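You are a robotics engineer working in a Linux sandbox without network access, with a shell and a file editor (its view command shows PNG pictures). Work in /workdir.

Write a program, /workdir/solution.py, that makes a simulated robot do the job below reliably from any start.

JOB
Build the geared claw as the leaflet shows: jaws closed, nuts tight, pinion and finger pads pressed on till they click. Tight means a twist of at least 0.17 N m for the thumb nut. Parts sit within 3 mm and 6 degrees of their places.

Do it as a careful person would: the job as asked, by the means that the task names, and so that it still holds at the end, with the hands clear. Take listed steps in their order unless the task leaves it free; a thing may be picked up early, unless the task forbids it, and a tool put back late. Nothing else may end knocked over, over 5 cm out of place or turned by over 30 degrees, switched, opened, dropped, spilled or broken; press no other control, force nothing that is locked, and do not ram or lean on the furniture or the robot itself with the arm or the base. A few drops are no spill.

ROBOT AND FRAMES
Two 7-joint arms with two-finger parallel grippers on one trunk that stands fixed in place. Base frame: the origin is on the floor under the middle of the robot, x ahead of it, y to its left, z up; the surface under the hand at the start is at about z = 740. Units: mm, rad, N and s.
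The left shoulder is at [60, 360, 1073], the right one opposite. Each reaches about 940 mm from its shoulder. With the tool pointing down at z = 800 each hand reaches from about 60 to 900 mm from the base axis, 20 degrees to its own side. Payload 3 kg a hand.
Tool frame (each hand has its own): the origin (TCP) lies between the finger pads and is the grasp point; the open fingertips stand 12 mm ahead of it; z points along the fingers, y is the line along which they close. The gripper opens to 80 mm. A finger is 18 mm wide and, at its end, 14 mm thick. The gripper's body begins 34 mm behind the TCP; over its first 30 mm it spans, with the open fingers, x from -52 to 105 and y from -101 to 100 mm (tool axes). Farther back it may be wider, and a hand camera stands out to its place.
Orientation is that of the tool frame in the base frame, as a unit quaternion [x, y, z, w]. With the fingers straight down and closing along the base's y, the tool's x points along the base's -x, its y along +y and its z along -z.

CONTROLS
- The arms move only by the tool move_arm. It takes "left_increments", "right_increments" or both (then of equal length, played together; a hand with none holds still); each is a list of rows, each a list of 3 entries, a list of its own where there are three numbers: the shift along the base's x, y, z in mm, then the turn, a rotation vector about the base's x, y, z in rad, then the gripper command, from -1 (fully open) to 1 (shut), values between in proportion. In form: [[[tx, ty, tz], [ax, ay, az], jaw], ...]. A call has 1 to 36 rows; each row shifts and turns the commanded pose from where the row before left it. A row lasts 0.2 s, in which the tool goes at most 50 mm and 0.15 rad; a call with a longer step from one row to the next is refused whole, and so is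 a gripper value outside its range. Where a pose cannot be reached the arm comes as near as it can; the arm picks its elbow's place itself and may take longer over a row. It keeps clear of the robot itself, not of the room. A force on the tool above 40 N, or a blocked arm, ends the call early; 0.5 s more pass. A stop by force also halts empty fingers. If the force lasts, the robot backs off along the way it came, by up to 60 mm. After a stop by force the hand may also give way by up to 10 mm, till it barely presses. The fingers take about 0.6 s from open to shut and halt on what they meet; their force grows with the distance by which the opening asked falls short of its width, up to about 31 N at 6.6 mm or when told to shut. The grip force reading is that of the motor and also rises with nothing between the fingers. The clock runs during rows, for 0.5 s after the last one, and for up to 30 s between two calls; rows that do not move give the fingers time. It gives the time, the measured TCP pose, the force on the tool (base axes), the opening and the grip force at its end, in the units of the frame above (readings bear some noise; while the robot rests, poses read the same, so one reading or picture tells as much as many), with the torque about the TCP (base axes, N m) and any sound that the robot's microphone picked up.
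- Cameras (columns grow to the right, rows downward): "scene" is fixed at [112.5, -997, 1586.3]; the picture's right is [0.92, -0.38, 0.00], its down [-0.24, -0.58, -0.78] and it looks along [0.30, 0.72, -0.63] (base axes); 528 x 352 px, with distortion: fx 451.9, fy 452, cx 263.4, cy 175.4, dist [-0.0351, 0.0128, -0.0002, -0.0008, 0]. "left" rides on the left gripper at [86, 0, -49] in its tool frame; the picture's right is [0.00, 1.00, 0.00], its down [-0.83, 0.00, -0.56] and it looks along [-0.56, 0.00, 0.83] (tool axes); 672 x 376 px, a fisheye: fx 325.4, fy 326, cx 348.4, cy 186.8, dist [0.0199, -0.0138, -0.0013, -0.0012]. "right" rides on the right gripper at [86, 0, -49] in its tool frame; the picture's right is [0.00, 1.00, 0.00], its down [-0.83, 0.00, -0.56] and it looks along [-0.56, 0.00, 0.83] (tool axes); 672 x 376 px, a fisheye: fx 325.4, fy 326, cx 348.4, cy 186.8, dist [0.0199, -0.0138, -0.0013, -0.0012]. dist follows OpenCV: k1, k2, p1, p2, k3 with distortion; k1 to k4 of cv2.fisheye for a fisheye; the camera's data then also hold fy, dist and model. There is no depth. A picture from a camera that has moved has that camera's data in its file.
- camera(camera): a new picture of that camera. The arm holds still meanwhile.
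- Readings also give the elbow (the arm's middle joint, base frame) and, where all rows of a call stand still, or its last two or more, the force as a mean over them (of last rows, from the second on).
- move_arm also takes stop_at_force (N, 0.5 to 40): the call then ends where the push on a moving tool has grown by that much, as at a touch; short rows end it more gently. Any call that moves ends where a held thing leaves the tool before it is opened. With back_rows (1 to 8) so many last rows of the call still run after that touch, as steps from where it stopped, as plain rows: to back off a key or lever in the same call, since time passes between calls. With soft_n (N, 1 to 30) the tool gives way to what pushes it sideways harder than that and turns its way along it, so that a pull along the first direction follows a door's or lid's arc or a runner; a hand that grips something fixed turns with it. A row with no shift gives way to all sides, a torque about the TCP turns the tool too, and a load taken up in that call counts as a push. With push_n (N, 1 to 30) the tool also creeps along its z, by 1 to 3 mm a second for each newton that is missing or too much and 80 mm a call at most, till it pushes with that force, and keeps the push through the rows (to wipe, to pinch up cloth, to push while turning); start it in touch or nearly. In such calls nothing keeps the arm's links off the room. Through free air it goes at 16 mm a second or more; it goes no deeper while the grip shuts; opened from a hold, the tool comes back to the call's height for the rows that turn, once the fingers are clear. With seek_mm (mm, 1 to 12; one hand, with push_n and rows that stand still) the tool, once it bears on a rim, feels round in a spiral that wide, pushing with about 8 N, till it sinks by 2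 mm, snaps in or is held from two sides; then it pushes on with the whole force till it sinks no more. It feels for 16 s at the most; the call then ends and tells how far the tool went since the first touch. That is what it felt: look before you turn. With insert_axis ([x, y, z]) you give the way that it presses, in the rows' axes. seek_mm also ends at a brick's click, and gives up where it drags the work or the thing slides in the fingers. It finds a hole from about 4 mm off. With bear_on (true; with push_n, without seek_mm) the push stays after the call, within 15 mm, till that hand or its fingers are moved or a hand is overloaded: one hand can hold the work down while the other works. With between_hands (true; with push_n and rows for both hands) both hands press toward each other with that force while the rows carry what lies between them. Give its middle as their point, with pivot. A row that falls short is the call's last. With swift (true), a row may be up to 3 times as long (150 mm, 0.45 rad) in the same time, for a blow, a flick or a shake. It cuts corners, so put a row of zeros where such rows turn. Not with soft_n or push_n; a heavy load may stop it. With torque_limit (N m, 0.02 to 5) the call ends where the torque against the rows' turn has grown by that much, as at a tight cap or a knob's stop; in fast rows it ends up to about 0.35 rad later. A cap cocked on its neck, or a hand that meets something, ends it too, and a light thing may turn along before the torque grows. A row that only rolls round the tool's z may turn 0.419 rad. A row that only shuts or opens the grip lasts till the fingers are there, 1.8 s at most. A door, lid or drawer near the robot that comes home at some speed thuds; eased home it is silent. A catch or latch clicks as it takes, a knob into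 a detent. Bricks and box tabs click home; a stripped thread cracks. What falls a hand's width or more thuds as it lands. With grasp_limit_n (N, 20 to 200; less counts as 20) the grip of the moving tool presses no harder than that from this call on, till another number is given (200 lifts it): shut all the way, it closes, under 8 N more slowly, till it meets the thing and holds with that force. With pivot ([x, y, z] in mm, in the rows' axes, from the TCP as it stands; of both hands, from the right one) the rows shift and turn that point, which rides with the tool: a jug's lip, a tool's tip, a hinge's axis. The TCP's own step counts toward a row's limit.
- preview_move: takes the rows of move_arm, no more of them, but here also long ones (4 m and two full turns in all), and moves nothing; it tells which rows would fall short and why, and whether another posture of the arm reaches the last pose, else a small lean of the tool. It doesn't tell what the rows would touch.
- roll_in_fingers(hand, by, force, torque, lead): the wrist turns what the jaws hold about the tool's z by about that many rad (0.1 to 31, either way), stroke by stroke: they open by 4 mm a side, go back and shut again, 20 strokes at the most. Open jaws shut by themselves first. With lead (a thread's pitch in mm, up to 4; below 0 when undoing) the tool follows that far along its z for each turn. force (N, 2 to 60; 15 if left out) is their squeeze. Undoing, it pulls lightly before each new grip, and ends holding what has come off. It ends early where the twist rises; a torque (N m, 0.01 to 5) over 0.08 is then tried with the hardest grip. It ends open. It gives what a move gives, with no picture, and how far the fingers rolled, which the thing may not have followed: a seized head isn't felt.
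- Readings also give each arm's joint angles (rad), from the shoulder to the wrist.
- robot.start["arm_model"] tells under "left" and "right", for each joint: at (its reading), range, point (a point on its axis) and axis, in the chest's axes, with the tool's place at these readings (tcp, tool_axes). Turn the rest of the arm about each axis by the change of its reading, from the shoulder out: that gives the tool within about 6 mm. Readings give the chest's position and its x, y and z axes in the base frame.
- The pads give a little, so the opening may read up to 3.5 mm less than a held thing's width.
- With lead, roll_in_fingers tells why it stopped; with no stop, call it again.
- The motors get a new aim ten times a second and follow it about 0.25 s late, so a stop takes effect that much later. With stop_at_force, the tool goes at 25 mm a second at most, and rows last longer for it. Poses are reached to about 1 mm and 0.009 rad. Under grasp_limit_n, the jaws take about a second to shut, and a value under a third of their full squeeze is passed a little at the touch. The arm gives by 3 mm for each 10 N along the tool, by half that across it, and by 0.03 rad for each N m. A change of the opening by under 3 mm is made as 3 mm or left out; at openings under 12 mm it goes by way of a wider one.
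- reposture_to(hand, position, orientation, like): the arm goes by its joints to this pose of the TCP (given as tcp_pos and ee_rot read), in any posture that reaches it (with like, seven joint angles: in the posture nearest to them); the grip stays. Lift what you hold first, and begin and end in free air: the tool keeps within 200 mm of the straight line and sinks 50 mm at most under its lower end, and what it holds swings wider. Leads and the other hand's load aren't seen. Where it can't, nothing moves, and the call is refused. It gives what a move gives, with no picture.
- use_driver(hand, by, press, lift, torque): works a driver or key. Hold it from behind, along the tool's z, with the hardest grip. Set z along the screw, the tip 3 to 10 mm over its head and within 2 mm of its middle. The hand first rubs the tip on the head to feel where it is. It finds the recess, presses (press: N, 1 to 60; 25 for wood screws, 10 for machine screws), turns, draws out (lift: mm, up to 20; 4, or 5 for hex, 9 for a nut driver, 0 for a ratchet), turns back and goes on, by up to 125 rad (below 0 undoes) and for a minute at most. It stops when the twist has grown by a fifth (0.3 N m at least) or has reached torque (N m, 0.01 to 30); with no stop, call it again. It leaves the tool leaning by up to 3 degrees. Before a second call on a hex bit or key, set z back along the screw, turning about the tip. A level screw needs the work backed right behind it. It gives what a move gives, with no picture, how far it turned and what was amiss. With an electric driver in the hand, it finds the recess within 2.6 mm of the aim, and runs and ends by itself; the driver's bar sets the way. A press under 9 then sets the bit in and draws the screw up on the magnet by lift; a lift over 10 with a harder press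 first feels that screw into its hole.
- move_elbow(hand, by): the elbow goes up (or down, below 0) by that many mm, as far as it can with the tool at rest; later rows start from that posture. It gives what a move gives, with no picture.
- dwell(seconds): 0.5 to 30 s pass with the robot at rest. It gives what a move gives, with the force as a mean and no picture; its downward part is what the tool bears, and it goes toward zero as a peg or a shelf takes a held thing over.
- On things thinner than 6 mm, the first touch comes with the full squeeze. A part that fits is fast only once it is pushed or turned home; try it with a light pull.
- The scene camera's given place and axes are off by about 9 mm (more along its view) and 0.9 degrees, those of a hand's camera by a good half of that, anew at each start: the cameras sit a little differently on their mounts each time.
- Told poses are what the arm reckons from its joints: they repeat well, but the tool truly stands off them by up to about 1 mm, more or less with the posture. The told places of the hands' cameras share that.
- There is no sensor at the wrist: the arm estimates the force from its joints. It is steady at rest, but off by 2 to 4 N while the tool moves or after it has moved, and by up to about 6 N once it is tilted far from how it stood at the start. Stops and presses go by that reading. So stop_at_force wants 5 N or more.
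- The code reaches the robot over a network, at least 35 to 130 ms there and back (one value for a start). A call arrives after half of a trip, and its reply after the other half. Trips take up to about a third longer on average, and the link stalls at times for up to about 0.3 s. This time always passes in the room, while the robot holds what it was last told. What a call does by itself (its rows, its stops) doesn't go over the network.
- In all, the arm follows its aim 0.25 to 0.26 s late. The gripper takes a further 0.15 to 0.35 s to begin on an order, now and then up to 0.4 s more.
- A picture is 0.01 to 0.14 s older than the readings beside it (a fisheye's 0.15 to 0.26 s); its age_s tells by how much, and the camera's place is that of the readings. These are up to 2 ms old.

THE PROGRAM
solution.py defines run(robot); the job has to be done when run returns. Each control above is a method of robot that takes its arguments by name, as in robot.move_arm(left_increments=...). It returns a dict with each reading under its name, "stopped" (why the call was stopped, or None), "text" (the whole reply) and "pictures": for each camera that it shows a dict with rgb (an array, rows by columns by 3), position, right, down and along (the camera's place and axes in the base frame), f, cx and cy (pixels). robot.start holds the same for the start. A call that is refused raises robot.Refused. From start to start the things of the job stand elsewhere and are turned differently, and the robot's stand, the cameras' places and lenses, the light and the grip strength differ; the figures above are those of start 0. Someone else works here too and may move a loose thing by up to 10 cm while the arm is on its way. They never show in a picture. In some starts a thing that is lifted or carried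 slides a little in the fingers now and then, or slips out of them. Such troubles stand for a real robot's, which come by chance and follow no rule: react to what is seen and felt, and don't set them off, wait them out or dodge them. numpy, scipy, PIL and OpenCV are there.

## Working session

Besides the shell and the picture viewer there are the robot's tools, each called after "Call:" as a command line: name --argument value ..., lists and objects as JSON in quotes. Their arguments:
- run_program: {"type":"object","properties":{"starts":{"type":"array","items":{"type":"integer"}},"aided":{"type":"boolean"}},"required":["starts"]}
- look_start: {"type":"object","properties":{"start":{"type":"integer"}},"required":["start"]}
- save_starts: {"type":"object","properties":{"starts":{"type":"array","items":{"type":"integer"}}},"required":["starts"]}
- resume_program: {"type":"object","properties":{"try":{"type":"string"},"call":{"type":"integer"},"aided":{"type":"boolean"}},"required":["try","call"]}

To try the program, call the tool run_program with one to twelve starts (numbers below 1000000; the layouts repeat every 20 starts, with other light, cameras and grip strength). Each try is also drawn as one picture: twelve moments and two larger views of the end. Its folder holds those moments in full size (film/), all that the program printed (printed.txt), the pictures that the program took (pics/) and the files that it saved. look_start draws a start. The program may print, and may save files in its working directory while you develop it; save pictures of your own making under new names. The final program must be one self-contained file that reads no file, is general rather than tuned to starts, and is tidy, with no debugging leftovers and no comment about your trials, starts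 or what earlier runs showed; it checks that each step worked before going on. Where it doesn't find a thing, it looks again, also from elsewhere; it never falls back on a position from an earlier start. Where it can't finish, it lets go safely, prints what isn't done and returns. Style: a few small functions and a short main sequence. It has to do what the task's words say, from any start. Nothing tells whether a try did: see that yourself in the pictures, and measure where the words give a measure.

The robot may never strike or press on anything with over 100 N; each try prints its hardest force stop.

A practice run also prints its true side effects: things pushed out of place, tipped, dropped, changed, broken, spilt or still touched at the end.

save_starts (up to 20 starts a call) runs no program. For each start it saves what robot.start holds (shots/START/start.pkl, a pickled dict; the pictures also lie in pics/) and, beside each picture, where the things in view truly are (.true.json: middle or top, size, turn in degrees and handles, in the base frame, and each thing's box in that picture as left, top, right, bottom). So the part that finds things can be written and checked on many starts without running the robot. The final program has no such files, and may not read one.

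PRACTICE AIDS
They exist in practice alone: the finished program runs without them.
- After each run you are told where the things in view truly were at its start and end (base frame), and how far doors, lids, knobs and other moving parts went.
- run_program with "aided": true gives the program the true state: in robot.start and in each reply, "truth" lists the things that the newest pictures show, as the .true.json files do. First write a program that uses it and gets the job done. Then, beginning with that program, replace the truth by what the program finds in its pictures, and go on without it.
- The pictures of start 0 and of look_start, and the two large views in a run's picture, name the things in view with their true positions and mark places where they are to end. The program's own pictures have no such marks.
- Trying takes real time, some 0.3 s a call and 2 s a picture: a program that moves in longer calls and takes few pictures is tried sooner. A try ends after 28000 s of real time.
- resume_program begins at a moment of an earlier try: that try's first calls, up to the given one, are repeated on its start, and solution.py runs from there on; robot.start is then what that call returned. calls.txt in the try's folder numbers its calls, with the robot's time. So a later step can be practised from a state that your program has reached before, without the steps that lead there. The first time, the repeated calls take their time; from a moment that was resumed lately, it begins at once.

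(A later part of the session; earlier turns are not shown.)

```bash
cd /workdir; wc -l src/*.py dev/*.py; cat dev/build.sh; cat src/s1_shapes.py src/s2_vision.py
```

```text
   259 src/s1_shapes.py
   290 src/s2_vision.py
   162 src/s3_motion.py
   279 src/s4_bench.py
   132 src/s5_plan.py
   301 src/s6_job.py
    24 dev/ba0.py
    37 dev/cand.py
    28 dev/d1.py
    19 dev/d2.py
    13 dev/e1.py
    23 dev/e2.py
    24 dev/e3.py
    15 dev/e4.py
    31 dev/e5.py
    24 dev/e6.py
    15 dev/ed.py
    67 dev/lib0.py
    11 dev/m1.py
    11 dev/m2.py
    41 dev/m3.py
    49 dev/mot.py
    24 dev/off.py
    38 dev/plans.py
    15 dev/stuck.py
    59 dev/trace.py
    88 dev/util.py
  2079 total
#!/bin/bash
cd /workdir; cat src/s[0-9]*.py > solution.py; [ "$1" = final ] || cat dev/trace.py >> solution.py; python3 -c "
import ast; ast.parse(open('solution.py').read())"; wc -l solution.py
"""Builds the geared claw: finds each part with the hand cameras, fits it, and checks that it sits.

Lengths are in mm and angles in degrees; poses are 4 x 4 matrices. A part's own frame has its
origin under its bore (or middle), z up, and the base's axes once the part is mounted.
"""
from contextlib import suppress
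from dataclasses import dataclass
from functools import lru_cache
from itertools import chain, islice, product

import cv2
import numpy as np
from scipy.spatial.transform import Rotation

UP = np.array([0.0, 0.0, 1.0])


class Trouble(Exception):
    """A step did not work out."""


# ---------------------------------------------------------------- geometry

def turn(axes, *degrees):
    return Rotation.from_euler(axes, degrees if len(axes) > 1 else degrees[0], degrees=True).as_matrix()


def pose(position=(0, 0, 0), axes=np.eye(3)):
    matrix = np.eye(4)
    matrix[:3, :3], matrix[:3, 3] = axes, position
    return matrix


def apply(matrix, points):
    return np.asarray(points, float) @ matrix[:3, :3].T + matrix[:3, 3]


def inverse(matrix):
    return pose(-matrix[:3, 3] @ matrix[:3, :3], matrix[:3, :3].T)


def nudge(change):
    """The pose of a shift (first three numbers) and a rotation vector (last three)."""
    return pose(change[:3], Rotation.from_rotvec(np.radians(change[3:])).as_matrix())


def wrap(angle, period=360.0):
    return (angle + period / 2) % period - period / 2


def heading(vector):
    return np.degrees(np.arctan2(vector[1], vector[0]))


def lean(matrix):
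    return np.degrees(np.arccos(np.clip(matrix[2, 2], -1, 1)))


def grid(*axes):
    return np.array(list(product(*axes)), float)


def ring(radius, x=0.0, y=0.0):
    angles = np.linspace(0, 2 * np.pi, max(12, int(2.2 * radius)), endpoint=False)
    return np.stack([x + radius * np.cos(angles), y + radius * np.sin(angles)], 1)


def box(x0, x1, y0, y1):
    return np.array([[x0, y0], [x1, y0], [x1, y1], [x0, y1]], float)


def rounded(x, y, radius):
    rings = np.vstack([ring(radius, a, b) for a, b in grid((radius - x, x - radius), (radius - y, y - radius))])
    return cv2.convexHull(rings.astype(np.float32))[:, 0].astype(float)


def bar(start, end, first_width, last_width):
    start, end = np.array(start, float), np.array(end, float)
    side = np.array([start[1] - end[1], end[0] - start[0]]) / np.linalg.norm(end - start) / 2
    return np.array([start - side * first_width, end - side * last_width,
                     end + side * last_width, start + side * first_width])


def gear(root, tip, angles):
    spokes = [turn("z", angle)[:2, 0] for angle in angles]
    return [(ring(root), 0, 9)] + [(bar(way * (root - 1), way * tip, 5.3, 2.4), 0, 9) for way in spokes]


def corners(outline, low, high):
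    return np.vstack([np.c_[outline, np.full(len(outline), z)] for z in (low, high)])


def prism_edges(outline, low, high, spacing):
    """Rows of point, direction and the normals of the two faces that meet there."""
    rows = []
    sides = np.c_[np.roll(outline, -1, 0) - outline, np.zeros(len(outline))]
    lengths = np.linalg.norm(sides, axis=1)
    normals = np.cross(sides, UP) / lengths[:, None]
    for k, corner in enumerate(outline):
        count = max(1, round(lengths[k] / spacing))
        for share, (z, face) in product((np.arange(count) + 0.5) / count, ((low, -UP), (high, UP))):
            rows.append([np.r_[corner, z] + share * sides[k], sides[k] / lengths[k], normals[k], face])
        for z in np.arange(low + spacing / 2, high - spacing / 3, spacing):
            rows.append([np.r_[corner, z], UP, normals[k], normals[k - 1]])
    return np.array(rows), normals


class Shape:
    """A union of upright convex prisms (outline, bottom, top), with the rims of its holes.

    Edges at the blunt heights show only as outlines.
    """

    def __init__(self, prisms, holes=(), spacing=2.5, blunt=()):
        self.prisms = prisms
        self.walls = np.zeros((len(prisms), 2 + max(len(prism[0]) for prism in prisms), 4)) + [0, 0, 0, -1]
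        edges = []
        for walls, (outline, low, high) in zip(self.walls, prisms):
            rows, normals = prism_edges(outline, low, high, spacing)
            walls[:len(outline)] = np.c_[normals, -(normals[:, :2] * outline).sum(1)]
            walls[-2:] = [[0, 0, 1, -high], [0, 0, -1, low]]
            edges.append(rows)
        self.corners = [corners(*prism) for prism in prisms]
        self.centres = np.array([points.mean(0) for points in self.corners])
        self.radii = np.array([np.linalg.norm(points - points.mean(0), axis=1).max() for points in self.corners])
        edges = np.vstack(edges)
        self.skin = edges[:, 0]
        self.middle = (self.skin.min(0) + self.skin.max(0)) / 2
        self.radius = np.linalg.norm(self.skin - self.middle, axis=1).max()
        upright = edges[:, 1, 2:] > 0.5
        outside = edges[:, 0] + 0.2 * edges[:, 2] + np.where(upright, 0.2, -0.2) * edges[:, 3]
        edges = [edges[~self.contains(outside)]]
        for outline, z, face in holes:
            rows = prism_edges(outline, z, z, min(spacing, 2.0))[0][::2]
            rows[:, 2:] = face * UP
            edges.append(rows)
        self.edges = np.vstack(edges)
        rim = np.arange(len(self.edges)) >= len(edges[0])
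        crease = (self.edges[:, 2] * self.edges[:, 3]).sum(1) < 0.75
        self.sharp = rim | (crease & ~np.isin(self.edges[:, 0, 2], blunt))

    def contains(self, points):
        return (self.walls @ np.c_[points, np.ones(len(points))].T < 0).all(1).any(0)

    def hides(self, points, eye):
        """Which points this shape hides from the eye; all in its own frame."""
        rays = eye - points
        rays /= np.linalg.norm(rays, axis=1)[:, None]
        off_line = np.linalg.norm(np.cross(rays[:, None], self.centres - eye), axis=2)
        ray, prism = np.nonzero(off_line < self.radii)
        walls = self.walls[prism]
        gaps = np.einsum("nwk,nk->nw", walls[..., :3], points[ray]) + walls[..., 3]
        rates = np.einsum("nwk,nk->nw", walls[..., :3], rays[ray]) + 1e-9
        enter = np.where(rates < 0, -gaps / rates, 0).max(1)
        leave = np.where(rates > 0, -gaps / rates, np.inf).min(1)
        return np.isin(np.arange(len(points)), ray[leave > enter + 0.5])

    def seen_from(self, eye):
        """The edge samples that show from the eye, and which of them lie on an outline."""
        facing = np.einsum("nfk,nk->nf", self.edges[:, 2:], eye - self.edges[:, 0]) > 0
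        outline = facing[:, 0] != facing[:, 1]
        shown = np.flatnonzero(outline | (facing.all(1) & self.sharp))
        shown = shown[~self.hides(self.edges[shown, 0], eye)]
        return self.edges[shown], outline[shown]


def bore(radius, low, high, x=0.0, y=0.0):
    return [(ring(radius, x, y), low, -1), (ring(radius, x, y), high, 1)]


def jaw_shape(side, first_tooth):
    elbow, tip = (-48, side * 9.85), (PIN_X, -side * PIN_Y)
    limbs = [bar((0, 0), elbow, 16, 16), bar(elbow, tip, 16, 16), ring(8, *elbow), ring(8, *tip)]
    prisms = gear(20.3, 26.7, first_tooth + 22.5 * np.arange(11)) + [(limb, 0, 9) for limb in limbs]
    return Shape(prisms + [(ring(2.4, *tip), 9, 18)], bore(4.2, 0, 9), 3.5)


def finger_boxes(opening):
    """The fingers in the tool frame, as ranges of x, y and z."""
    slices = ((9, 0, 14.5, -6, 12), (10, 0, 19, -14, -6), (11, 5, 26, -34, -14))
    return [((-x, x), sorted(side * (opening / 2 + y) for y in (inner, outer)), (back, front))
            for side in (1, -1) for x, inner, outer, back, front in slices]


def box_surfaces(boxes, spacing):
    points = [grid(*(np.linspace(a, b, int((b - a) / spacing) + 2) for a, b in ranges)) for ranges in boxes]
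    return np.vstack([block[((block == block.min(0)) | (block == block.max(0))).any(1)] for block in points])


@lru_cache(None)
def finger_faces(opening):
    return grid((-9, -4.5, 0, 4.5, 9), (-opening / 2, opening / 2), np.arange(-13.5, 12.1, 1.5))


@lru_cache(None)
def hand_points(opening):
    """Points on the fingers, the gripper's body, its camera and the wrist, in the tool frame."""
    body = [((-26, 26), (-103, 103), (-100, -32)), ((-53, -26), (-20, 20), (-82, -43)),
            ((72, 94), (-17, 17), (-85, -47)), ((26, 108), (-17, 17), (-98, -64))]
    wrist = [((-66, 66), (-100, 100), (-170, -100)), ((-60, 60), (-60, 60), (-270, -170))]
    return np.vstack([box_surfaces(finger_boxes(opening), 4), box_surfaces(body, 8), box_surfaces(wrist, 30)])


# ---------------------------------------------------------------- the kit

BOLT_X, BOLT_Y, BOLT_TOP = 18.6, 24.0, 39.0       # from the middle of the base plate's top face
PIN_X, PIN_Y = -85.5, 14.8                        # from a jaw's bore
BOARD_Z, TABLE_Z = -24.0, -38.0                   # from the base plate's top face

BASE = Shape([(rounded(80.7, 55.2, 6), -6, 0), (box(-75.6, -57.6, -50, 50), 0, 10)]
             + [(ring(radius, BOLT_X, y), low, high) for y in (BOLT_Y, -BOLT_Y)
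                for radius, low, high in ((4, 0, 20), (3, 20, BOLT_TOP))],
             [(box(54.3, 67.5, 7.1, 30.8), 0, 1)], 4.0)
RAILS = [box(-28, 86, y - 3, y + 3) for y in (-198, -182, 182, 198)] + [
    box(-139, -91, y - 3, y + 3) for y in (-234, -206)]
BOARD = Shape([(box(-190, 130, -310, 310), TABLE_Z, BOARD_Z), (box(-79, 79, -54, 54), BOARD_Z, -6)]
              + [(rail, BOARD_Z, BOARD_Z + 8) for rail in RAILS + [box(-91, 82, -65, 65)]], spacing=40)
LEAFLET = Shape([(box(0, 3, -210, 210), 0, 300)], spacing=10)
SERVO = Shape([(box(-6, 6, -11.3, 11.3), 0, 22.3), (box(-6, 6, -16, 16), 16, 18),
               (ring(5.5, 0, 5.3), 22.3, 26), (ring(2.5, 0, 5.3), 26, 31.5)])
SPACER = Shape([(ring(11), 0, 10)], bore(4.3, 0, 10))
NUT = Shape([(ring(7), 0, 4), (ring(12.3), 4, 13)], bore(3.15, 0, 13))
PAD = Shape([(ring(8.5), 0, 13), (ring(7.5), 13, 15)], bore(2.5, 0, 15)[:1], 1.5, blunt=[13])
PINION = Shape(gear(14.5, 20.6, range(15, 360, 30)) + [(ring(7), 9, 19)], bore(2.8, 0, 20)[:1])
BRIDGE = Shape([(rounded(12, 40, 5), 0, 6)], bore(3.3, 0, 6, 0, BOLT_Y) + bore(3.3, 0, 6, 0, -BOLT_Y))
RED_JAW, GREEN_JAW = jaw_shape(1, -135), jaw_shape(-1, -101.25)


def attitudes(leans, step, about="y"):
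    """Ways to lie, in groups: leant by one angle about an own axis, and turned to every heading."""
    return [[turn("z", yaw) @ turn(about, angle) for yaw in np.arange(0, 360, step)] for angle in leans]


@dataclass(eq=False)
class Kind:
    name: str
    count: int
    shape: Shape
    colour: str
    period: float          # the turn about z that leaves it the same; 0 if it is round
    two_faced: bool        # whether either face may be up
    ways: list             # groups of attitudes in which it may lie, the usual one first
    grips: list            # point between the pads, heading of the tool, width there
    steady: float = 20     # the lean from which it safely falls back upright


ROUND_WAYS = attitudes((0, 180), 360) + attitudes((30, 50, 70, 90, 115, 145), 20)
JAW_WAYS = attitudes((0, -10, 10), 7.5) + attitudes((180, 90, -90), 7.5, "x")
SERVOS = Kind("servo", 1, SERVO, "blue", 360, False, attitudes((0, 90, -90), 15) + attitudes((75, -75), 15, "x"),
              [((0, 0, 23), 90, 12), ((0, 0, 16), 0, 32), ((0, 0, 6), 0, 22.6)], 6)
SPACERS = Kind("spacer", 2, SPACER, "white", 0, True, ROUND_WAYS[:1] + ROUND_WAYS[2:6], [((0, 0, 5), 0, 22)], 40)
NUTS = Kind("thumb nut", 2, NUT, "brass", 0, False, ROUND_WAYS, [((0, 0, 8.5), 0, 24.5)], 40)
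PADS = Kind("finger pad", 2, PAD, "black", 0, False, ROUND_WAYS[:2] + attitudes((45, 90), 20), [((0, 0, 7), 0, 17)])
PINIONS = Kind("pinion", 1, PINION, "white", 30, False,
               [attitudes((0,), 7.5)[0][:4]] + attitudes((25, 90, 145, 180), 20), [((0, 0, 15), 0, 14)])
BRIDGES = Kind("bridge", 1, BRIDGE, "orange", 180, True, attitudes((0, 90), 7.5), [((0, 0, 3), 90, 24)])
RED_JAWS = Kind("red jaw", 1, RED_JAW, "red", 360, False, JAW_WAYS, [((-32, 6.6, 4.5), -11.6, 16)])
GREEN_JAWS = Kind("green jaw", 1, GREEN_JAW, "green", 360, False, JAW_WAYS, [((-32, -6.6, 4.5), 11.6, 16)])
KINDS = (RED_JAWS, GREEN_JAWS, SERVOS, PINIONS, BRIDGES, NUTS, SPACERS, PADS)


# ---------------------------------------------------------------- seeing

MOUNT = pose([86, 0, -49], turn("zy", 90, -34.12))    # a hand camera in its tool frame
BOARD_COLOUR = np.array([180.0, 153.0, 107.0])
COLOURS = {                                           # ranges of hue, saturation and value
    "white": ((-999, 999), (-9, 0.2), (95, 999)),
    "black": ((-999, 999), (-9, 0.45), (-99, 55)),
    "blue": ((-150, -110), (0.45, 9), (30, 999)),
    "red": ((-20, 11), (0.45, 9), (50, 999)),
    "green": ((95, 175), (0.25, 9), (35, 999)),
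    "brass": ((33, 70), (0.66, 9), (45, 999)),
    "orange": ((29.5, 41), (0.49, 0.72), (85, 999)),
}


class Lens:
    """What is learnt about one hand camera: how it sits on its mount, and its white balance."""

    def __init__(self):
        self.skew, self.gain = np.eye(4), np.ones(3)


class View:
    """One fisheye picture of a hand camera."""

    def __init__(self, picture, tcp, opening, lens):
        self.rgb, self.lens = picture["rgb"].astype(np.float32), lens
        self.focal = np.array([picture["f"], picture["fy"]])
        self.centre = np.array([picture["cx"], picture["cy"]])
        self.warp = [*picture["dist"][3::-1], 1.0]
        axes = Rotation.from_matrix(np.array([picture[way] for way in ("right", "down", "along")]).T)
        self.tool = pose(tcp, axes.as_matrix() @ MOUNT[:3, :3].T)
        self.opening = opening
        self.prepare()

    def prepare(self):
        """Works out what depends on the lens; to be repeated when that is known better."""
        self.free = self.clear_of_fingers()
        self.ridges = self.edge_field()
        self.last_colour = {}

    @property
    def camera(self):
        return self.tool @ MOUNT @ self.lens.skew

    @property
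    def eye(self):
        return self.camera[:3, 3]

    def project(self, points, skew=np.eye(4)):
        local = apply(inverse(self.camera @ skew), points)
        radius = np.hypot(local[..., 0], local[..., 1]) + 1e-9
        angle = np.arctan2(radius, local[..., 2])
        bent = angle * np.polyval(self.warp, np.minimum(angle, 1.3) ** 2)
        return self.centre + self.focal * local[..., :2] * (bent / radius)[..., None]

    def onto(self, pixels, z):
        """Where the rays through these pixels meet the level plane at height z."""
        flat = (np.asarray(pixels, float) - self.centre) / self.focal
        bent = angle = np.linalg.norm(flat, axis=-1, keepdims=True) + 1e-9
        for _ in range(5):
            angle = bent / np.polyval(self.warp, angle ** 2)
        rays = np.concatenate([flat * np.sin(angle) / bent, np.cos(angle)], -1) @ self.camera[:3, :3].T
        return self.eye + rays * (z - self.eye[2]) / np.minimum(rays[..., 2:], -0.01)

    def clear_of_fingers(self):
        free = np.zeros(self.rgb.shape[:2], np.uint8)
        cv2.circle(free, tuple(int(c) for c in self.centre), 315, 1, -1)
        free[:4] = free[-4:] = free[:, -4:] = 0
        for ranges in finger_boxes(self.opening + 1):
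            hull = cv2.convexHull(self.project(apply(self.tool, grid(*ranges))).astype(np.int32))
            cv2.fillConvexPoly(free, hull, 0)
        return cv2.erode(free, np.ones((5, 5), np.uint8)).astype(np.float32)

    def edge_field(self):
        """Per pixel the doubled angle of the edge there, as a vector of length up to one."""
        smooth = cv2.GaussianBlur(np.sqrt(self.rgb + 10) * 22, None, 0.8)
        dx, dy = (cv2.Sobel(smooth, -1, k, 1 - k, scale=1 / 8) for k in (1, 0))
        xx, yy, xy = (dx * dx).sum(2), (dy * dy).sum(2), (dx * dy).sum(2)
        return np.dstack([xx - yy, 2 * xy]) * (self.free / (xx + yy + 60))[..., None]

    def colour(self, name):
        """Per pixel, from 0 to 1, how much it has this colour."""
        if name not in self.last_colour:
            balanced = cv2.GaussianBlur(self.rgb, None, 0.7) * self.lens.gain.astype(np.float32)
            hsv = cv2.cvtColor(balanced, cv2.COLOR_RGB2HSV)
            hsv[..., 0] = wrap(hsv[..., 0])
            low, high = np.array(COLOURS[name], np.float32).T
            inside = np.minimum(hsv - low, high - hsv) / np.float32([4, 0.1, 20])
            self.last_colour = {name: np.clip(inside.min(2) + 0.5, 0, 1) * self.free}
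        return self.last_colour[name]

    def sample(self, image, pixels):
        pixels = np.asarray(pixels, np.float32)
        flat = np.atleast_3d(pixels.reshape(-1, *pixels.shape[-2:]))
        values = cv2.remap(image, flat[..., 0], flat[..., 1], cv2.INTER_LINEAR)
        return values.reshape(pixels.shape[:-1] + image.shape[2:])

    def shows(self, points):
        return self.sample(self.free, self.project(np.atleast_2d(points))) > 0.99

    def trace(self, shape, where, others=()):
        """A shape's edges as they would show: own points, pixels, outward normals, outline flags."""
        edges, outline = shape.seen_from(apply(inverse(where), self.eye))
        points = apply(where, edges[:, 0])
        shown = self.shows(points)
        for other, at in others:
            shown &= ~other.hides(apply(inverse(at), points), apply(inverse(at), self.eye))
        edges, pixels = edges[shown], self.project(points[shown])
        along, out = (self.project(apply(where, edges[:, 0] + 0.2 * way)) - pixels
                      for way in (edges[:, 1], edges[:, 2] + edges[:, 3]))
        normals = along[:, ::-1] * [1, -1] / (np.linalg.norm(along, axis=1)[:, None] + 1e-9)
        normals *= np.where((normals * out).sum(1) < 0, -1, 1)[:, None]
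        return edges[:, 0], pixels, normals, outline[shown]

    def nearest_edges(self, pixels, normals, reach):
        """How far along each normal the picture's edge lies, and whether there is one."""
        steps = np.arange(-reach - 1, reach + 1.01, 0.25)
        lines = pixels[:, None] + steps[:, None] * normals[:, None]
        profile = sum(self.sample(self.rgb, lines + k * normals[:, None, ::-1] * [1, -1]) for k in (-1, 0, 1)) / 3
        slope, steps = np.linalg.norm(profile[:, 6:] - profile[:, :-6], axis=2), steps[4:-4]
        before, here, after = slope[:, :-2], slope[:, 1:-1], slope[:, 2:]
        peaks = np.where((here >= before) & (here >= after), here, 0)
        best = np.arange(len(pixels)), np.argmax(peaks ** 0.7 * np.exp(-(steps / reach) ** 2), 1)
        bend = np.minimum(before[best] - 2 * here[best] + after[best], -1e-6)
        return steps[best[1]] + 0.125 * (before[best] - after[best]) / bend, peaks[best] > 10


def doubled(normals):
    return np.c_[normals[:, 0] ** 2 - normals[:, 1] ** 2, 2 * normals[:, 0] * normals[:, 1]]


def support(shape, where, views, others=()):
    """How well the pictures bear out each edge sample of a shape at this pose, from -1 to 1."""
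    scores = [np.zeros(0)]
    for view in views:
        _, pixels, normals, _ = view.trace(shape, where, others)
        if len(pixels):
            scores.append((view.sample(view.ridges, pixels) * doubled(normals)).sum(1))
    return np.concatenate(scores)


def fit(shape, where, views, slack, others=(), pivot=None, reaches=(3, 2, 1.5), lens_slack=(0,) * 6):
    """Moves a pose until the shape's edges lie on the pictures' edges.

    slack is how far the pose may be off along and about the pivot's axes; with lens_slack the
    camera's seat on its mount is corrected as well.
    """
    slack = np.r_[slack, lens_slack].astype(float)
    loose, pivot = slack > 0, pose(apply(where, shape.middle)) if pivot is None else pivot

    def changed(values):
        change = np.zeros(12)
        change[loose] = values * slack[loose]
        return pivot @ nudge(change[:6]) @ inverse(pivot) @ where, nudge(change[6:])

    def misses(values):
        moved, skew = changed(values)
        return np.concatenate([((view.project(apply(moved, points), skew) - pixels) * normals).sum(1)
                               for view, points, pixels, normals in pairs] + [np.zeros(0)])

    values, lens, seat = np.zeros(loose.sum()), views[0].lens, views[0].lens.skew
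    for reach in reaches:
        pairs = []
        for view in views:
            points, pixels, normals, _ = view.trace(shape, changed(values)[0], others)
            if len(points):
                offsets, found = view.nearest_edges(pixels, normals, reach)
                pairs.append((view, points[found], (pixels + offsets[:, None] * normals)[found], normals[found]))
        lens.skew = seat
        values = robust_step(misses, values, reach / 4)
        lens.skew = seat @ changed(values)[1]
    return changed(values)[0]


def robust_step(misses, values, scale):
    """One Gauss-Newton step that discounts misses beyond the scale and keeps the values small."""
    errors, unit = misses(values), np.eye(len(values))
    slopes = np.array([(misses(values + 0.01 * way) - errors) / 0.01 for way in unit])
    step, weights = 0 * values, 1 / (1 + (errors / scale / 3) ** 2)
    for _ in range(8):
        step = -np.linalg.solve(slopes * weights @ slopes.T + 0.5 * unit, slopes * weights @ errors + 0.5 * values)
        weights = 1 / (1 + ((errors + step @ slopes) / scale) ** 2)
    return values + step


def search(shape, colour, guesses, views, shifts, others=()):
    """Slides each guessed pose over the shifts; gives (score, pose) for each, the best first."""
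    scores = np.zeros((len(guesses), len(shifts)))
    middle = apply(guesses[0], shape.middle)
    for view in views:
        zoom = min(1.0, float(np.linalg.norm(view.eye - middle) / view.focal[0]))
        field = cv2.GaussianBlur(np.dstack([view.ridges, view.colour(colour)]), None, 0.8 / zoom)
        field = cv2.warpAffine(field / zoom ** 0.5, zoom * np.eye(2, 3), field.shape[1::-1])
        moves = zoom * (view.project(middle + shifts) - view.project(middle))
        margin = int(np.abs(moves).max()) + 2
        for score, guess in zip(scores, guesses):
            _, pixels, normals, outline = view.trace(shape, guess, others)
            if len(pixels):
                score += view.sample(correlate(field, zoom * pixels, normals, outline, margin), moves + margin)
    best = [(score.max(), pose(shifts[score.argmax()]) @ guess) for score, guess in zip(scores, guesses)]
    return sorted(best, key=lambda entry: -entry[0])


def correlate(field, pixels, normals, outline, margin):
    """The match of traced edges, and of the colour step across the outline, for each pixel shift."""
    corner = np.floor(pixels.min(0)) - 4
    size = (np.ceil(pixels.max(0)) + 5 - corner).astype(int)
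    stencil = np.zeros((size[1], size[0], 3), np.float32)
    columns, rows = np.round(pixels - corner).astype(int).T
    np.add.at(stencil[..., :2], (rows, columns), doubled(normals))
    for side in (1, -1):
        columns, rows = np.round(pixels - corner + 2 * side * normals)[outline].astype(int).T
        np.add.at(stencil[..., 2], (rows, columns), -0.5 * side)
    window = cv2.warpAffine(field, np.c_[np.eye(2), margin - corner], tuple(size + 2 * margin))
    return cv2.matchTemplate(window, stencil, cv2.TM_CCORR) - 0.15 * len(pixels)


def levelled(shape, where):
    """The nearest pose with the part's axis plumb."""
    axis = where[:3, 2] * np.sign(where[2, 2])
    pivot = pose(apply(where, shape.middle))
    return pivot @ nudge(np.r_[0, 0, 0, np.degrees(np.cross(axis, UP))]) @ inverse(pivot) @ where


def plainest(kind, where):
    """Of the poses that look alike, the one with its top up and, if round, its y level."""
    pivot = pose(kind.shape.middle)
    if kind.two_faced and where[2, 2] < 0:
        where = where @ pivot @ pose(axes=turn("y", 180)) @ inverse(pivot)
    if not kind.period:
        spin = heading(where[2, :2]) if abs(where[2, 2]) < 0.999 else -heading(where[:, 0]) * where[2, 2]
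        where = where @ pose(axes=turn("z", spin))
    return where


def match(shape, where, views, others=()):
    scores = support(shape, where, views, others)
    return scores.sum() / (len(scores) + 5)


def sunk(shape, where, others):
    """The share of a shape that would lie inside the other things."""
    points = apply(where, shape.middle + 0.9 * (shape.skin - shape.middle)) + 2.5 * UP
    return sum(other.contains(apply(inverse(at), points)).mean() for other, at in others)


def recognise(kind, middle, views, others, reach=12):
    """The pose of a part of this kind near a point, however it lies, and how well it matches."""
    shape, found = kind.shape, []
    sideways = np.linspace(-reach, reach, 21)
    shifts = grid(sideways, sideways, np.arange(-12, 13, 2))
    for group in kind.ways:
        guesses = [pose(middle - way @ shape.middle, way) for way in group]
        for _, where in search(shape, kind.colour, guesses, views, shifts, others)[:2]:
            where = fit(shape, where, views, (3, 3, 3, 12, 12, 12), others)
            if abs(wrap(lean(where), 180)) < 7:
                where = fit(shape, levelled(shape, where), views, (2, 2, 2, 0, 0, 5), others)
            scores = support(shape, where, views, others) - 2 * sunk(shape, where, others)
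            found.append(((scores - 0.3).sum(), scores.sum() / (len(scores) + 5), where))
        _, quality, where = max(found, key=lambda entry: entry[0])
        if len(found) > 1 and quality > (0.55 if kind.period else 0.68) and abs(where[2, 2]) > 0.999:
            break
    if abs(where[2, 2]) < 0.999:
        where = fit(shape, where, views, (3, 3, 3, 12, 12, 12), others, reaches=(4, 3, 2, 1.5))
    return plainest(kind, where), match(shape, where, views, others) - 2 * sunk(shape, where, others)


def blobs(view, kind, z):
    """Where the rays to patches of a kind's colour and of about its size meet the height z."""
    mask = cv2.morphologyEx((view.colour(kind.colour) > 0.5).astype(np.uint8), cv2.MORPH_OPEN, np.ones((3, 3)))
    for contour in cv2.findContours(mask, cv2.RETR_LIST, cv2.CHAIN_APPROX_NONE)[0]:
        outline = view.onto(contour[:, 0], z)[:, :2].astype(np.float32)
        centre, sides, _ = cv2.minAreaRect(outline)
        if 0.5 < max(sides) / kind.shape.radius < 3.2 and cv2.contourArea(contour, True) < 0:
            yield np.r_[centre, z]


def vote(views, marks, places, yaws):
    """For each yaw the place where marks (colour, points, weight) agree best; the best pose first."""
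    ranked = []
    for yaw in yaws:
        scores = np.zeros(len(places))
        for view, (colour, points, weight) in product(views, marks):
            pixels = view.project(places[:, None] + points @ turn("z", yaw).T)
            scores += weight * view.sample(view.colour(colour), pixels).mean(1)
        ranked.append((scores.max(), pose(places[scores.argmax()], turn("z", yaw))))
    return [where for _, where in sorted(ranked, key=lambda entry: -entry[0])]
```

```bash
cd /workdir; cat src/s3_motion.py src/s4_bench.py
```

```text
# ---------------------------------------------------------------- moving

DOWN = turn("y", 180)


def attitude(yaw, tilt=0.0, roll=0.0):
    """Fingers down, turned by yaw; a positive tilt raises the camera's side."""
    return turn("ZYX", yaw, tilt, roll) @ DOWN


def angles_of(tool):
    (xx, _, _), (yx, _, _), (zx, zy, zz) = tool[:3, :3] @ DOWN.T
    return np.degrees([np.arctan2(yx, xx), -np.arcsin(np.clip(zx, -1, 1)), np.arctan2(zy, zz)])


def raised(where, by):
    return pose(by * UP) @ where


class Hand:
    def __init__(self, robot, side):
        self.robot, self.side, self.reply = robot, side, robot.start
        self.sign = 1 if side == "left" else -1
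        self.shoulder = np.array([60.0, 360.0 * self.sign, 1073.0])
        self.home = pose([430, 440 * self.sign, 1250], DOWN)
        self.lens, self.opening = Lens(), 80.0
        self.load = None    # the part in the fingers and its pose in the tool frame

    def read(self, name):
        return np.array(self.reply[f"{self.side}_{name}"], float)

    @property
    def tool(self):
        return pose(self.read("tcp_pos"), Rotation.from_quat(self.read("ee_rot")).as_matrix())

    @property
    def width(self):
        return float(self.read("grip_width"))

    def holds(self):
        return self.load is not None and self.width > 5

    def easy_yaw(self, tool):
        """The yaw that puts the last joint in the middle of its range."""
        return heading(tool[:3, 3] - self.shoulder) - 45 * self.sign

    def twist(self, tool):
        return wrap(angles_of(tool)[0] - self.easy_yaw(tool))

    def strain(self, tool):
        """How hard a pose is for the arm by reach, wrist turn and wrist bend; beyond 1 it is too hard."""
        axis = tool[:3, 2]
        flange = tool[:3, 3] - 207 * axis - self.shoulder
        across = flange - (flange @ axis) * axis
        wrist = flange - 88 * across / np.linalg.norm(across)
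        reach, out = np.linalg.norm(wrist), np.hypot(*wrist[:2])
        bend = np.arccos(np.clip((reach ** 2 + 393 ** 2 - 327 ** 2) / (2 * 393 * reach), -1, 1))
        forearm = np.arctan2(wrist[2], out) - bend + 0.21
        straightness = np.degrees(forearm - np.arctan2(axis[2], axis[:2] @ wrist[:2] / out))
        return max(abs(reach - 470) / 238, abs(self.twist(tool)) / 145, (50 - straightness) / 45)

    def path(self, goals, step=48.0, swing=7.5):
        """Poses from here through the goals, turning the way that the wrist allows."""
        poses = [self.tool]
        near = self.easy_yaw(self.tool) + self.sign * (np.degrees(self.read("joint angles")[6]) + 45)
        last = angles_of(self.tool)
        last[0] = near + wrap(last[0] - near)
        for goal in goals:
            start, angles = poses[-1][:3, 3], angles_of(goal)
            near = last[0] if abs(wrap(angles[0] - last[0])) < 10 else self.easy_yaw(goal)
            angles[0] = near + wrap(angles[0] - near)
            count = max(np.linalg.norm(goal[:3, 3] - start) / step, np.abs(angles - last).sum() / swing)
            for share in np.linspace(0, 1, int(count) + 2)[1:]:
                poses.append(pose(start + share * (goal[:3, 3] - start), attitude(*last + share * (angles - last))))
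            last = angles
        return poses

    def rows(self, poses):
        turns = (Rotation.from_matrix(b[:3, :3] @ a[:3, :3].T).as_rotvec() for a, b in zip(poses, poses[1:]))
        return [[(b - a)[:3, 3].tolist(), spin.tolist(), 1 - self.opening / 40]
                for a, b, spin in zip(poses, poses[1:], turns)]

    def play(self, poses, **options):
        """Runs through the poses; gives the reason if the arm stopped early."""
        rows = self.rows(poses)
        for first in range(0, len(rows), 36):
            self.reply = self.robot.move_arm(**{f"{self.side}_increments": rows[first:first + 36]}, **options)
            if self.reply["stopped"]:
                break
        return self.reply["stopped"]

    def move(self, *goals, step=48.0):
        for way in (goals, goals[-1:]):
            poses = self.path(way, step)
            stopped = self.play(poses + poses[-1:] * 2)
            if stopped:
                raise Trouble(f"the {self.side} hand was stopped: {stopped}")
            if np.linalg.norm((self.tool - goals[-1])[:3, 3]) < 4:
                return
        raise Trouble(f"the {self.side} hand does not get there")

    def reaches(self, *goals):
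        rows = self.rows(self.path(goals, 150, 30))
        return "short" not in self.robot.preview_move(**{f"{self.side}_increments": rows[:36]})["text"]

    def lower(self, goal, step=3.0):
        """Feels its way straight down to the goal; gives the height that is left."""
        for _ in range(3):
            height = self.tool[2, 3] - goal[2, 3]
            stopped = self.play(self.path([raised(goal, max(height - 2, 0)), goal], step), stop_at_force=7)
            left = self.tool[2, 3] - goal[2, 3]
            if not stopped or min(left, height - left) < 1.5:
                break
        return left

    def stay(self, rows, **options):
        self.play([self.tool] * (rows + 1), **options)

    def grip(self, opening):
        self.opening = float(opening)
        self.stay(4)

    def look(self):
        picture = self.robot.camera(camera=self.side)["pictures"][self.side]
        return View(picture, self.read("tcp_pos"), self.width, self.lens)

    def contorted(self):
        return np.abs(self.read("joint angles")[[2, 4]]).max() > 0.9

    def straighten(self, tool):
        """Goes by the joints to this pose, with the elbow on top."""
        bearing = heading(tool[:3, 3] - self.shoulder)
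        like = np.radians([-self.sign * bearing, 0, 0, 120, 0, 55, self.sign * self.twist(tool) - 45])
        with suppress(self.robot.Refused):
            self.reply = self.robot.reposture_to(
                hand=self.side, position=tool[:3, 3].tolist(), like=like.tolist(),
                orientation=Rotation.from_matrix(tool[:3, :3]).as_quat().tolist())


class Relief:
    """The height of everything on the table, each thing widened by a margin."""

    ORIGIN = np.array([50.0, -800.0])

    def __init__(self, solids, floor, margin):
        slabs = [apply(where, corners(outline, z, min(z + 10, high))) for shape, where in solids
                 for outline, low, high in shape.prisms for z in np.arange(low, high, 10)]
        self.heights = np.full((1600, 1150), floor, np.float32)
        for slab in sorted(slabs, key=lambda slab: slab[:, 2].max()):
            hull = cv2.convexHull(np.round(slab[:, :2] - self.ORIGIN).astype(np.int32))
            cv2.fillConvexPoly(self.heights, hull, float(slab[:, 2].max()))
            cv2.polylines(self.heights, [hull], True, float(slab[:, 2].max()), max(1, 2 * margin))

    def at(self, points):
        columns, rows = np.round(points[..., :2] - self.ORIGIN).astype(int).T
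        return self.heights[rows.clip(0, 1599), columns.clip(0, 1149)]

    def clears(self, tool, opening):
        points = apply(tool, hand_points(round(opening)))
        return (points[:, 2] - self.at(points)).min() > 0.2


# ---------------------------------------------------------------- the bench

@dataclass(eq=False)
class Part:
    kind: Kind
    where: np.ndarray

    @property
    def middle(self):
        return apply(self.where, self.kind.shape.middle)


class Bench:
    """The two hands, and what is known of the things in front of them."""

    def __init__(self, robot):
        self.hands = [Hand(robot, side) for side in ("right", "left")]
        self.board = self.base = self.leaflet = self.busy = None
        self.parts, self.mounted = [], {}
        self.vain = []      # the kinds and places for which a close look found nothing

    def level(self, z):
        return self.base[2, 3] + z

    def solids(self, without=None):
        fixed = [(BOARD, self.board), (BASE, self.base), (LEAFLET, pose([-3, 0, 0]) @ self.leaflet)]
        return fixed + [(part.kind.shape, part.where) for part in self.parts if part is not without]

    def around(self, point, without=None):
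        """The things that could hide something at this point."""
        return [(shape, where) for shape, where in self.solids(without)
                if np.linalg.norm(apply(where, shape.middle) - point) < shape.radius + 80 and shape is not LEAFLET]

    def relief(self, margin, without=None):
        return Relief(self.solids(without), self.level(TABLE_Z), margin)

    def over(self, tool):
        """The pose above this one from which the hand and its load pass over everything."""
        return raised(tool, max(0, self.level(BOLT_TOP + 48) - tool[2, 3]))

    def route(self, hand, start, goal):
        """Up, across and down; the wrist turns with the fingers plumb, clear of the leaflet and in reach."""
        relief, ends = self.relief(8), [self.over(start), self.over(goal)]
        yaws = np.linspace(*(hand.easy_yaw(end) + hand.twist(end) for end in ends), 3)

        def awkward(tool):
            turned = (pose(tool[:3, 3], attitude(yaw)) for yaw in range(0, 360, 45))
            return max(hand.strain(tool), 1) + sum(not relief.clears(each, 80) for each in turned)

        across = [min((pose(point + [shift, 0, 0], attitude(yaw)) for shift in (0, -40, 40, -80, 80, -130)), key=awkward)
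                  for point, yaw in zip(np.linspace(*ends, 3)[:, :3, 3], yaws)]
        return [ends[0], *across, ends[1], goal]

    def unwind(self, hand):
        """An arm that has wound itself up would swing its elbow out; it takes a plain posture first."""
        if hand.contorted():
            clear = raised(hand.tool, max(0, self.level(BOLT_TOP + 110) - hand.tool[2, 3]))
            hand.play(hand.path([clear]))
            hand.straighten(clear)

    def park(self, hand):
        if np.linalg.norm((hand.tool - hand.home)[:3, 3]) > 20:
            if self.leaflet is None:
                hand.play(hand.path([hand.home]))
            else:
                self.unwind(hand)
                hand.play(hand.path(self.route(hand, hand.tool, hand.home)))
        if np.linalg.norm((hand.tool - hand.home)[:3, 3]) > 20:
            hand.straighten(hand.home)

    def make_way(self, hand):
        for other in self.hands:
            if other is not hand:
                self.park(other)
        self.unwind(hand)
        self.busy = hand

    def travel(self, hand, goal):
        self.make_way(hand)
        hand.move(*self.route(hand, hand.tool, goal))

    def remoteness(self, points):
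        """Nought on and beside the board, one at 400 mm further out."""
        beyond = np.abs(apply(inverse(self.board), points)[..., :2] + [30, 0]) - [200, 350]
        return np.maximum(beyond.max(-1), 0) / 400

    def loose(self, kind):
        return [part for part in self.parts if part.kind is kind and part not in self.mounted.values()]


def aimed(target, distance, yaw, tilt):
    """The tool pose from which the camera looks at the target from that distance."""
    axes = attitude(yaw, tilt)
    return pose(target - axes @ apply(MOUNT, distance * UP), axes)


def find_base(bench):
    """Looks over the table from above until the base shows."""
    strip, plate = grid([-67], range(-40, 41, 16), [10]), grid((-40, 0, 70), (-40, -10, 45), [0])
    beside = np.vstack([strip + [20, 0, -10], strip - [20, 0, 10], plate])
    marks = [("white", strip, 2), ("white", beside, -2), ("orange", plate, 1)]
    places = grid(range(300, 800, 7), range(-400, 400, 7), [740 - TABLE_Z])
    for (x, y), hand in product(((460, 60), (360, 200), (580, 200)), bench.hands):
        for each in bench.hands:
            bench.park(each)
        hand.move(pose([x, y * hand.sign, 1090], attitude(0, 5)))
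        views = [hand.look()]
        for base in vote(views, marks, places, range(-180, 180, 12))[:10]:
            base = fit(BASE, base, views, (9, 9, 5, 0, 0, 9), reaches=(8, 6, 4, 3, 2))
            if match(BASE, base, views) > 0.55:
                bench.board = bench.base = base
                return find_leaflet(bench, views)
    raise Trouble("the base was not found")


def find_leaflet(bench, views):
    """The leaflet is a wide white sheet that leans back behind the board."""
    leaning, across = pose(axes=turn("y", 27)), range(-195, 196, 39)
    sheet = apply(leaning, grid([0], across, (8, 50)))
    edge = np.vstack([grid([-8], across, [0]), apply(leaning, grid([0], (-218, 218), (10, 40, 70)))])
    marks = [("white", sheet, 1), ("white", edge, -1)]
    start = np.r_[bench.base[:2, 3], bench.level(TABLE_Z)]
    foot = vote(views, marks, start + grid(range(120, 400, 8), range(-200, 201, 20), [0]), range(-30, 31, 3))[0]
    yaws = heading(foot[:, 0]) + np.arange(-3, 3.1, 0.75)
    foot = vote(views, marks, foot[:3, 3] + grid(range(-16, 17, 2), range(-24, 25, 4), [0]), yaws)[0]
    bench.leaflet = foot @ leaning


def look_from(bench, hand, stands):
    """A picture from each stand (x and y from the base, distance, yaw, tilt) that the arm can take."""
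    views, relief, hand.opening = [], bench.relief(10), 80.0
    for x, y, distance, yaw, tilt in stands:
        target = bench.base[:3, 3] + [x, y * hand.sign, 0]
        for tool in (aimed(target, distance, yaw * hand.sign, tilt - less) for less in (0, 10, 20)):
            if hand.strain(tool) < 1 and relief.clears(raised(tool, -15), 80):
                bench.travel(hand, tool)
                views.append(hand.look())
                break
    return views


NEAR_STANDS = ((0, 0, 215, 0, 0), (0, 0, 200, 0, 28), (0, 0, 190, -90, 28), (0, 0, 200, -90, -20), (0, 0, 190, -150, 0))
WIDE_STANDS = ((90, 30, 250, -90, 0), (70, 190, 300, 0, 0), (-90, 240, 300, 0, 20), (-110, 60, 300, 0, 20))


def calibrate(bench, hand):
    """Learns from views of the base how the hand's camera really sits; gives those views."""
    views = look_from(bench, hand, NEAR_STANDS + WIDE_STANDS)
    base = fit(BASE, bench.base, views, (9, 9, 5, 0, 0, 3), reaches=(20, 16, 12, 8, 5, 3, 2, 1.5),
               lens_slack=(8, 8, 8, 1.5, 1.5, 1.5))
    wood = apply(base, grid(range(-160, 120, 20), (-280, -260, -140, -120, 120, 140, 260, 280), [BOARD_Z]))
    tones = np.vstack([view.sample(view.rgb, view.project(wood))[view.shows(wood)] for view in views])
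    hand.lens.gain = BOARD_COLOUR / np.median(tones, axis=0)
    for view in views:
        view.prepare()
    if match(BASE, base, views) < 0.55:
        raise Trouble(f"the {hand.side} camera's views of the base do not agree")
    bench.board = bench.base = base
    return views


def sightings(bench, kind, views):
    """Places where several views show a patch like this kind, the most seen first."""
    eyes, points = [], []
    for view in views:
        for point in blobs(view, kind, bench.level(BOARD_Z + 5)):
            x, y, _ = apply(inverse(bench.base), point)
            if abs(x) < 330 and abs(y) < 600 and not hidden(point, view.eye, [(LEAFLET, bench.leaflet)]):
                eyes.append(view.eye)
                points.append(point)
    points = np.reshape(points, (-1, 3))
    slopes = points - np.reshape(eyes, (-1, 3))
    levels = points + np.arange(-12, 40, 3)[:, None, None] * slopes / slopes[:, 2:]
    while levels.shape[1]:
        gaps = np.linalg.norm(levels[:, :, None] - levels[:, None], axis=3) / (5 + 0.3 * kind.shape.radius)
        odd = 0.01 * np.abs(levels[..., 2] - bench.level(BOARD_Z + 5)) + 5 * bench.remoteness(levels)
        votes = np.exp(-gaps ** 2).sum(2) - odd
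        level, best = np.unravel_index(votes.argmax(), votes.shape)
        yield levels[level, gaps[level, best] < 1].mean(0)
        levels = levels[:, gaps[level, best] > 1.5]


def hidden(point, eye, others):
    """Whether most of a small patch round the point is out of sight."""
    patch = point + grid((-6, 6), (-6, 6), [0])
    return any(shape.hides(apply(inverse(at), patch), apply(inverse(at), eye)).sum() > 2 for shape, at in others)


def best_views(views, point, others, count=4):
    """The views that show a point from nearest by, of one camera if possible."""
    shown = [view for view in views if view.shows(point)[0] and not hidden(point, view.eye, others)]
    shown.sort(key=lambda view: np.linalg.norm(view.eye - point))
    alike = [view for view in shown if view.lens is shown[0].lens]
    return (alike if len(alike) > 2 else shown)[:count]


def look_again(bench, times):
    """New views of the table, each time from somewhat other places."""
    spread, aside = ((1, 0), (1.3, 35), (1.7, -35))[times % 3]
    stands = [(x + aside, y * spread, *rest) for x, y, *rest in NEAR_STANDS[:1] + WIDE_STANDS]
    return [view for hand in bench.hands for view in look_from(bench, hand, stands)]


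def credit(bench, part, quality, views):
    """How much speaks for a find: its edges, its colour, its place, and no vain look there before."""
    shape = part.kind.shape
    inner = apply(part.where, np.vstack([(outer + 2 * mid) / 3 for outer, mid in zip(shape.corners, shape.centres)]))
    filled = np.mean([view.sample(view.colour(part.kind.colour), view.project(inner)).mean() for view in views])
    vain = sum(kind is part.kind and np.linalg.norm(point - part.middle) < 25 for kind, point in bench.vain)
    return quality + min(filled, 0.6) / 2 - bench.remoteness(part.middle) - 0.15 * vain


def survey(bench, views):
    """Finds all loose parts anew, trying first where they were."""
    before = {kind: [part.middle for part in bench.loose(kind)] for kind in KINDS}
    bench.parts = list(bench.mounted.values())
    relief = bench.relief(0)
    for kind in KINDS:
        wanted, found = kind.count - sum(part.kind is kind for part in bench.parts), []
        for point in chain(before[kind], islice(sightings(bench, kind, views), 10)):
            sure = [part for score, part in found if score > 0.68]
            if len(sure) >= wanted:
                break
            point[2] = max(point[2], min(relief.at(point), bench.level(0)) + 5)
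            others = bench.around(point)
            seen = best_views(views, point + 4 * UP, others)
            alike = [part for part in bench.parts + sure if part.kind.colour == kind.colour]
            if len(seen) > 1 and all(np.linalg.norm(part.middle - point) > 14 for part in alike):
                where, quality = recognise(kind, point, seen, others, 8 + 0.2 * kind.shape.radius)
                found.append((credit(bench, Part(kind, where), quality, seen), Part(kind, where)))
        for score, part in sorted(found, key=lambda entry: -entry[0]):
            alike = [other for other in bench.parts if other.kind is kind]
            apart = all(np.linalg.norm(other.middle - part.middle) > 12 for other in alike)
            if score > 0.3 and len(alike) < kind.count and apart:
                bench.parts.append(part)


def take_stock(bench):
    find_base(bench)
    views = [view for hand in bench.hands for view in calibrate(bench, hand)]
    find_leaflet(bench, views)
    survey(bench, views)


def close_views(bench, hand, point, others=()):
    """Views of a point from nearby, each from a direction far from those before it."""
    relief, options = bench.relief(8), []
    height = bench.over(pose(point))[2, 3] - MOUNT[2, 3] - point[2]
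    for yaw, slant in product(range(0, 360, 15), (12, 27, 42)):
        way = turn("z", yaw) @ [-np.tan(np.radians(slant)), 0, 1]
        tool = pose(point + height * way - attitude(yaw) @ MOUNT[:3, 3], attitude(yaw))
        if hand.strain(tool) < 0.98 and relief.clears(tool, 80) and not hidden(point, point + height * way, others):
            options.append((tool, way / np.linalg.norm(way)))
    apart = np.array([way[2] for _, way in options])
    for _ in options:
        tool, taken = options[np.argmax(apart - [0.25 * hand.strain(tool) for tool, _ in options])]
        apart = np.minimum(apart, [np.linalg.norm(way - taken) for _, way in options])
        hand.opening = 80.0
        bench.travel(hand, tool)
        yield hand.look()


def examine(bench, part):
    """Looks at a loose part from close by until its pose is sure; gives the views."""
    for hand in sorted(bench.hands, key=lambda hand: abs(np.linalg.norm(part.middle - hand.shoulder) - 560)):
        views, others = [], bench.around(part.middle, part)
        for view in islice(close_views(bench, hand, part.middle, others), 4):
            views.append(view)
            if len(views) > 1:
                where, quality = recognise(part.kind, part.middle, views, others)
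                if quality > (0.5 if lean(where) < 1 else 0.35 if len(views) == 4 else 1):
                    part.where = where
                    return views
        if len(views) > 1:
            break
    bench.vain.append((part.kind, part.middle))
    raise Trouble(f"the {part.kind.name} is not where it was")
```

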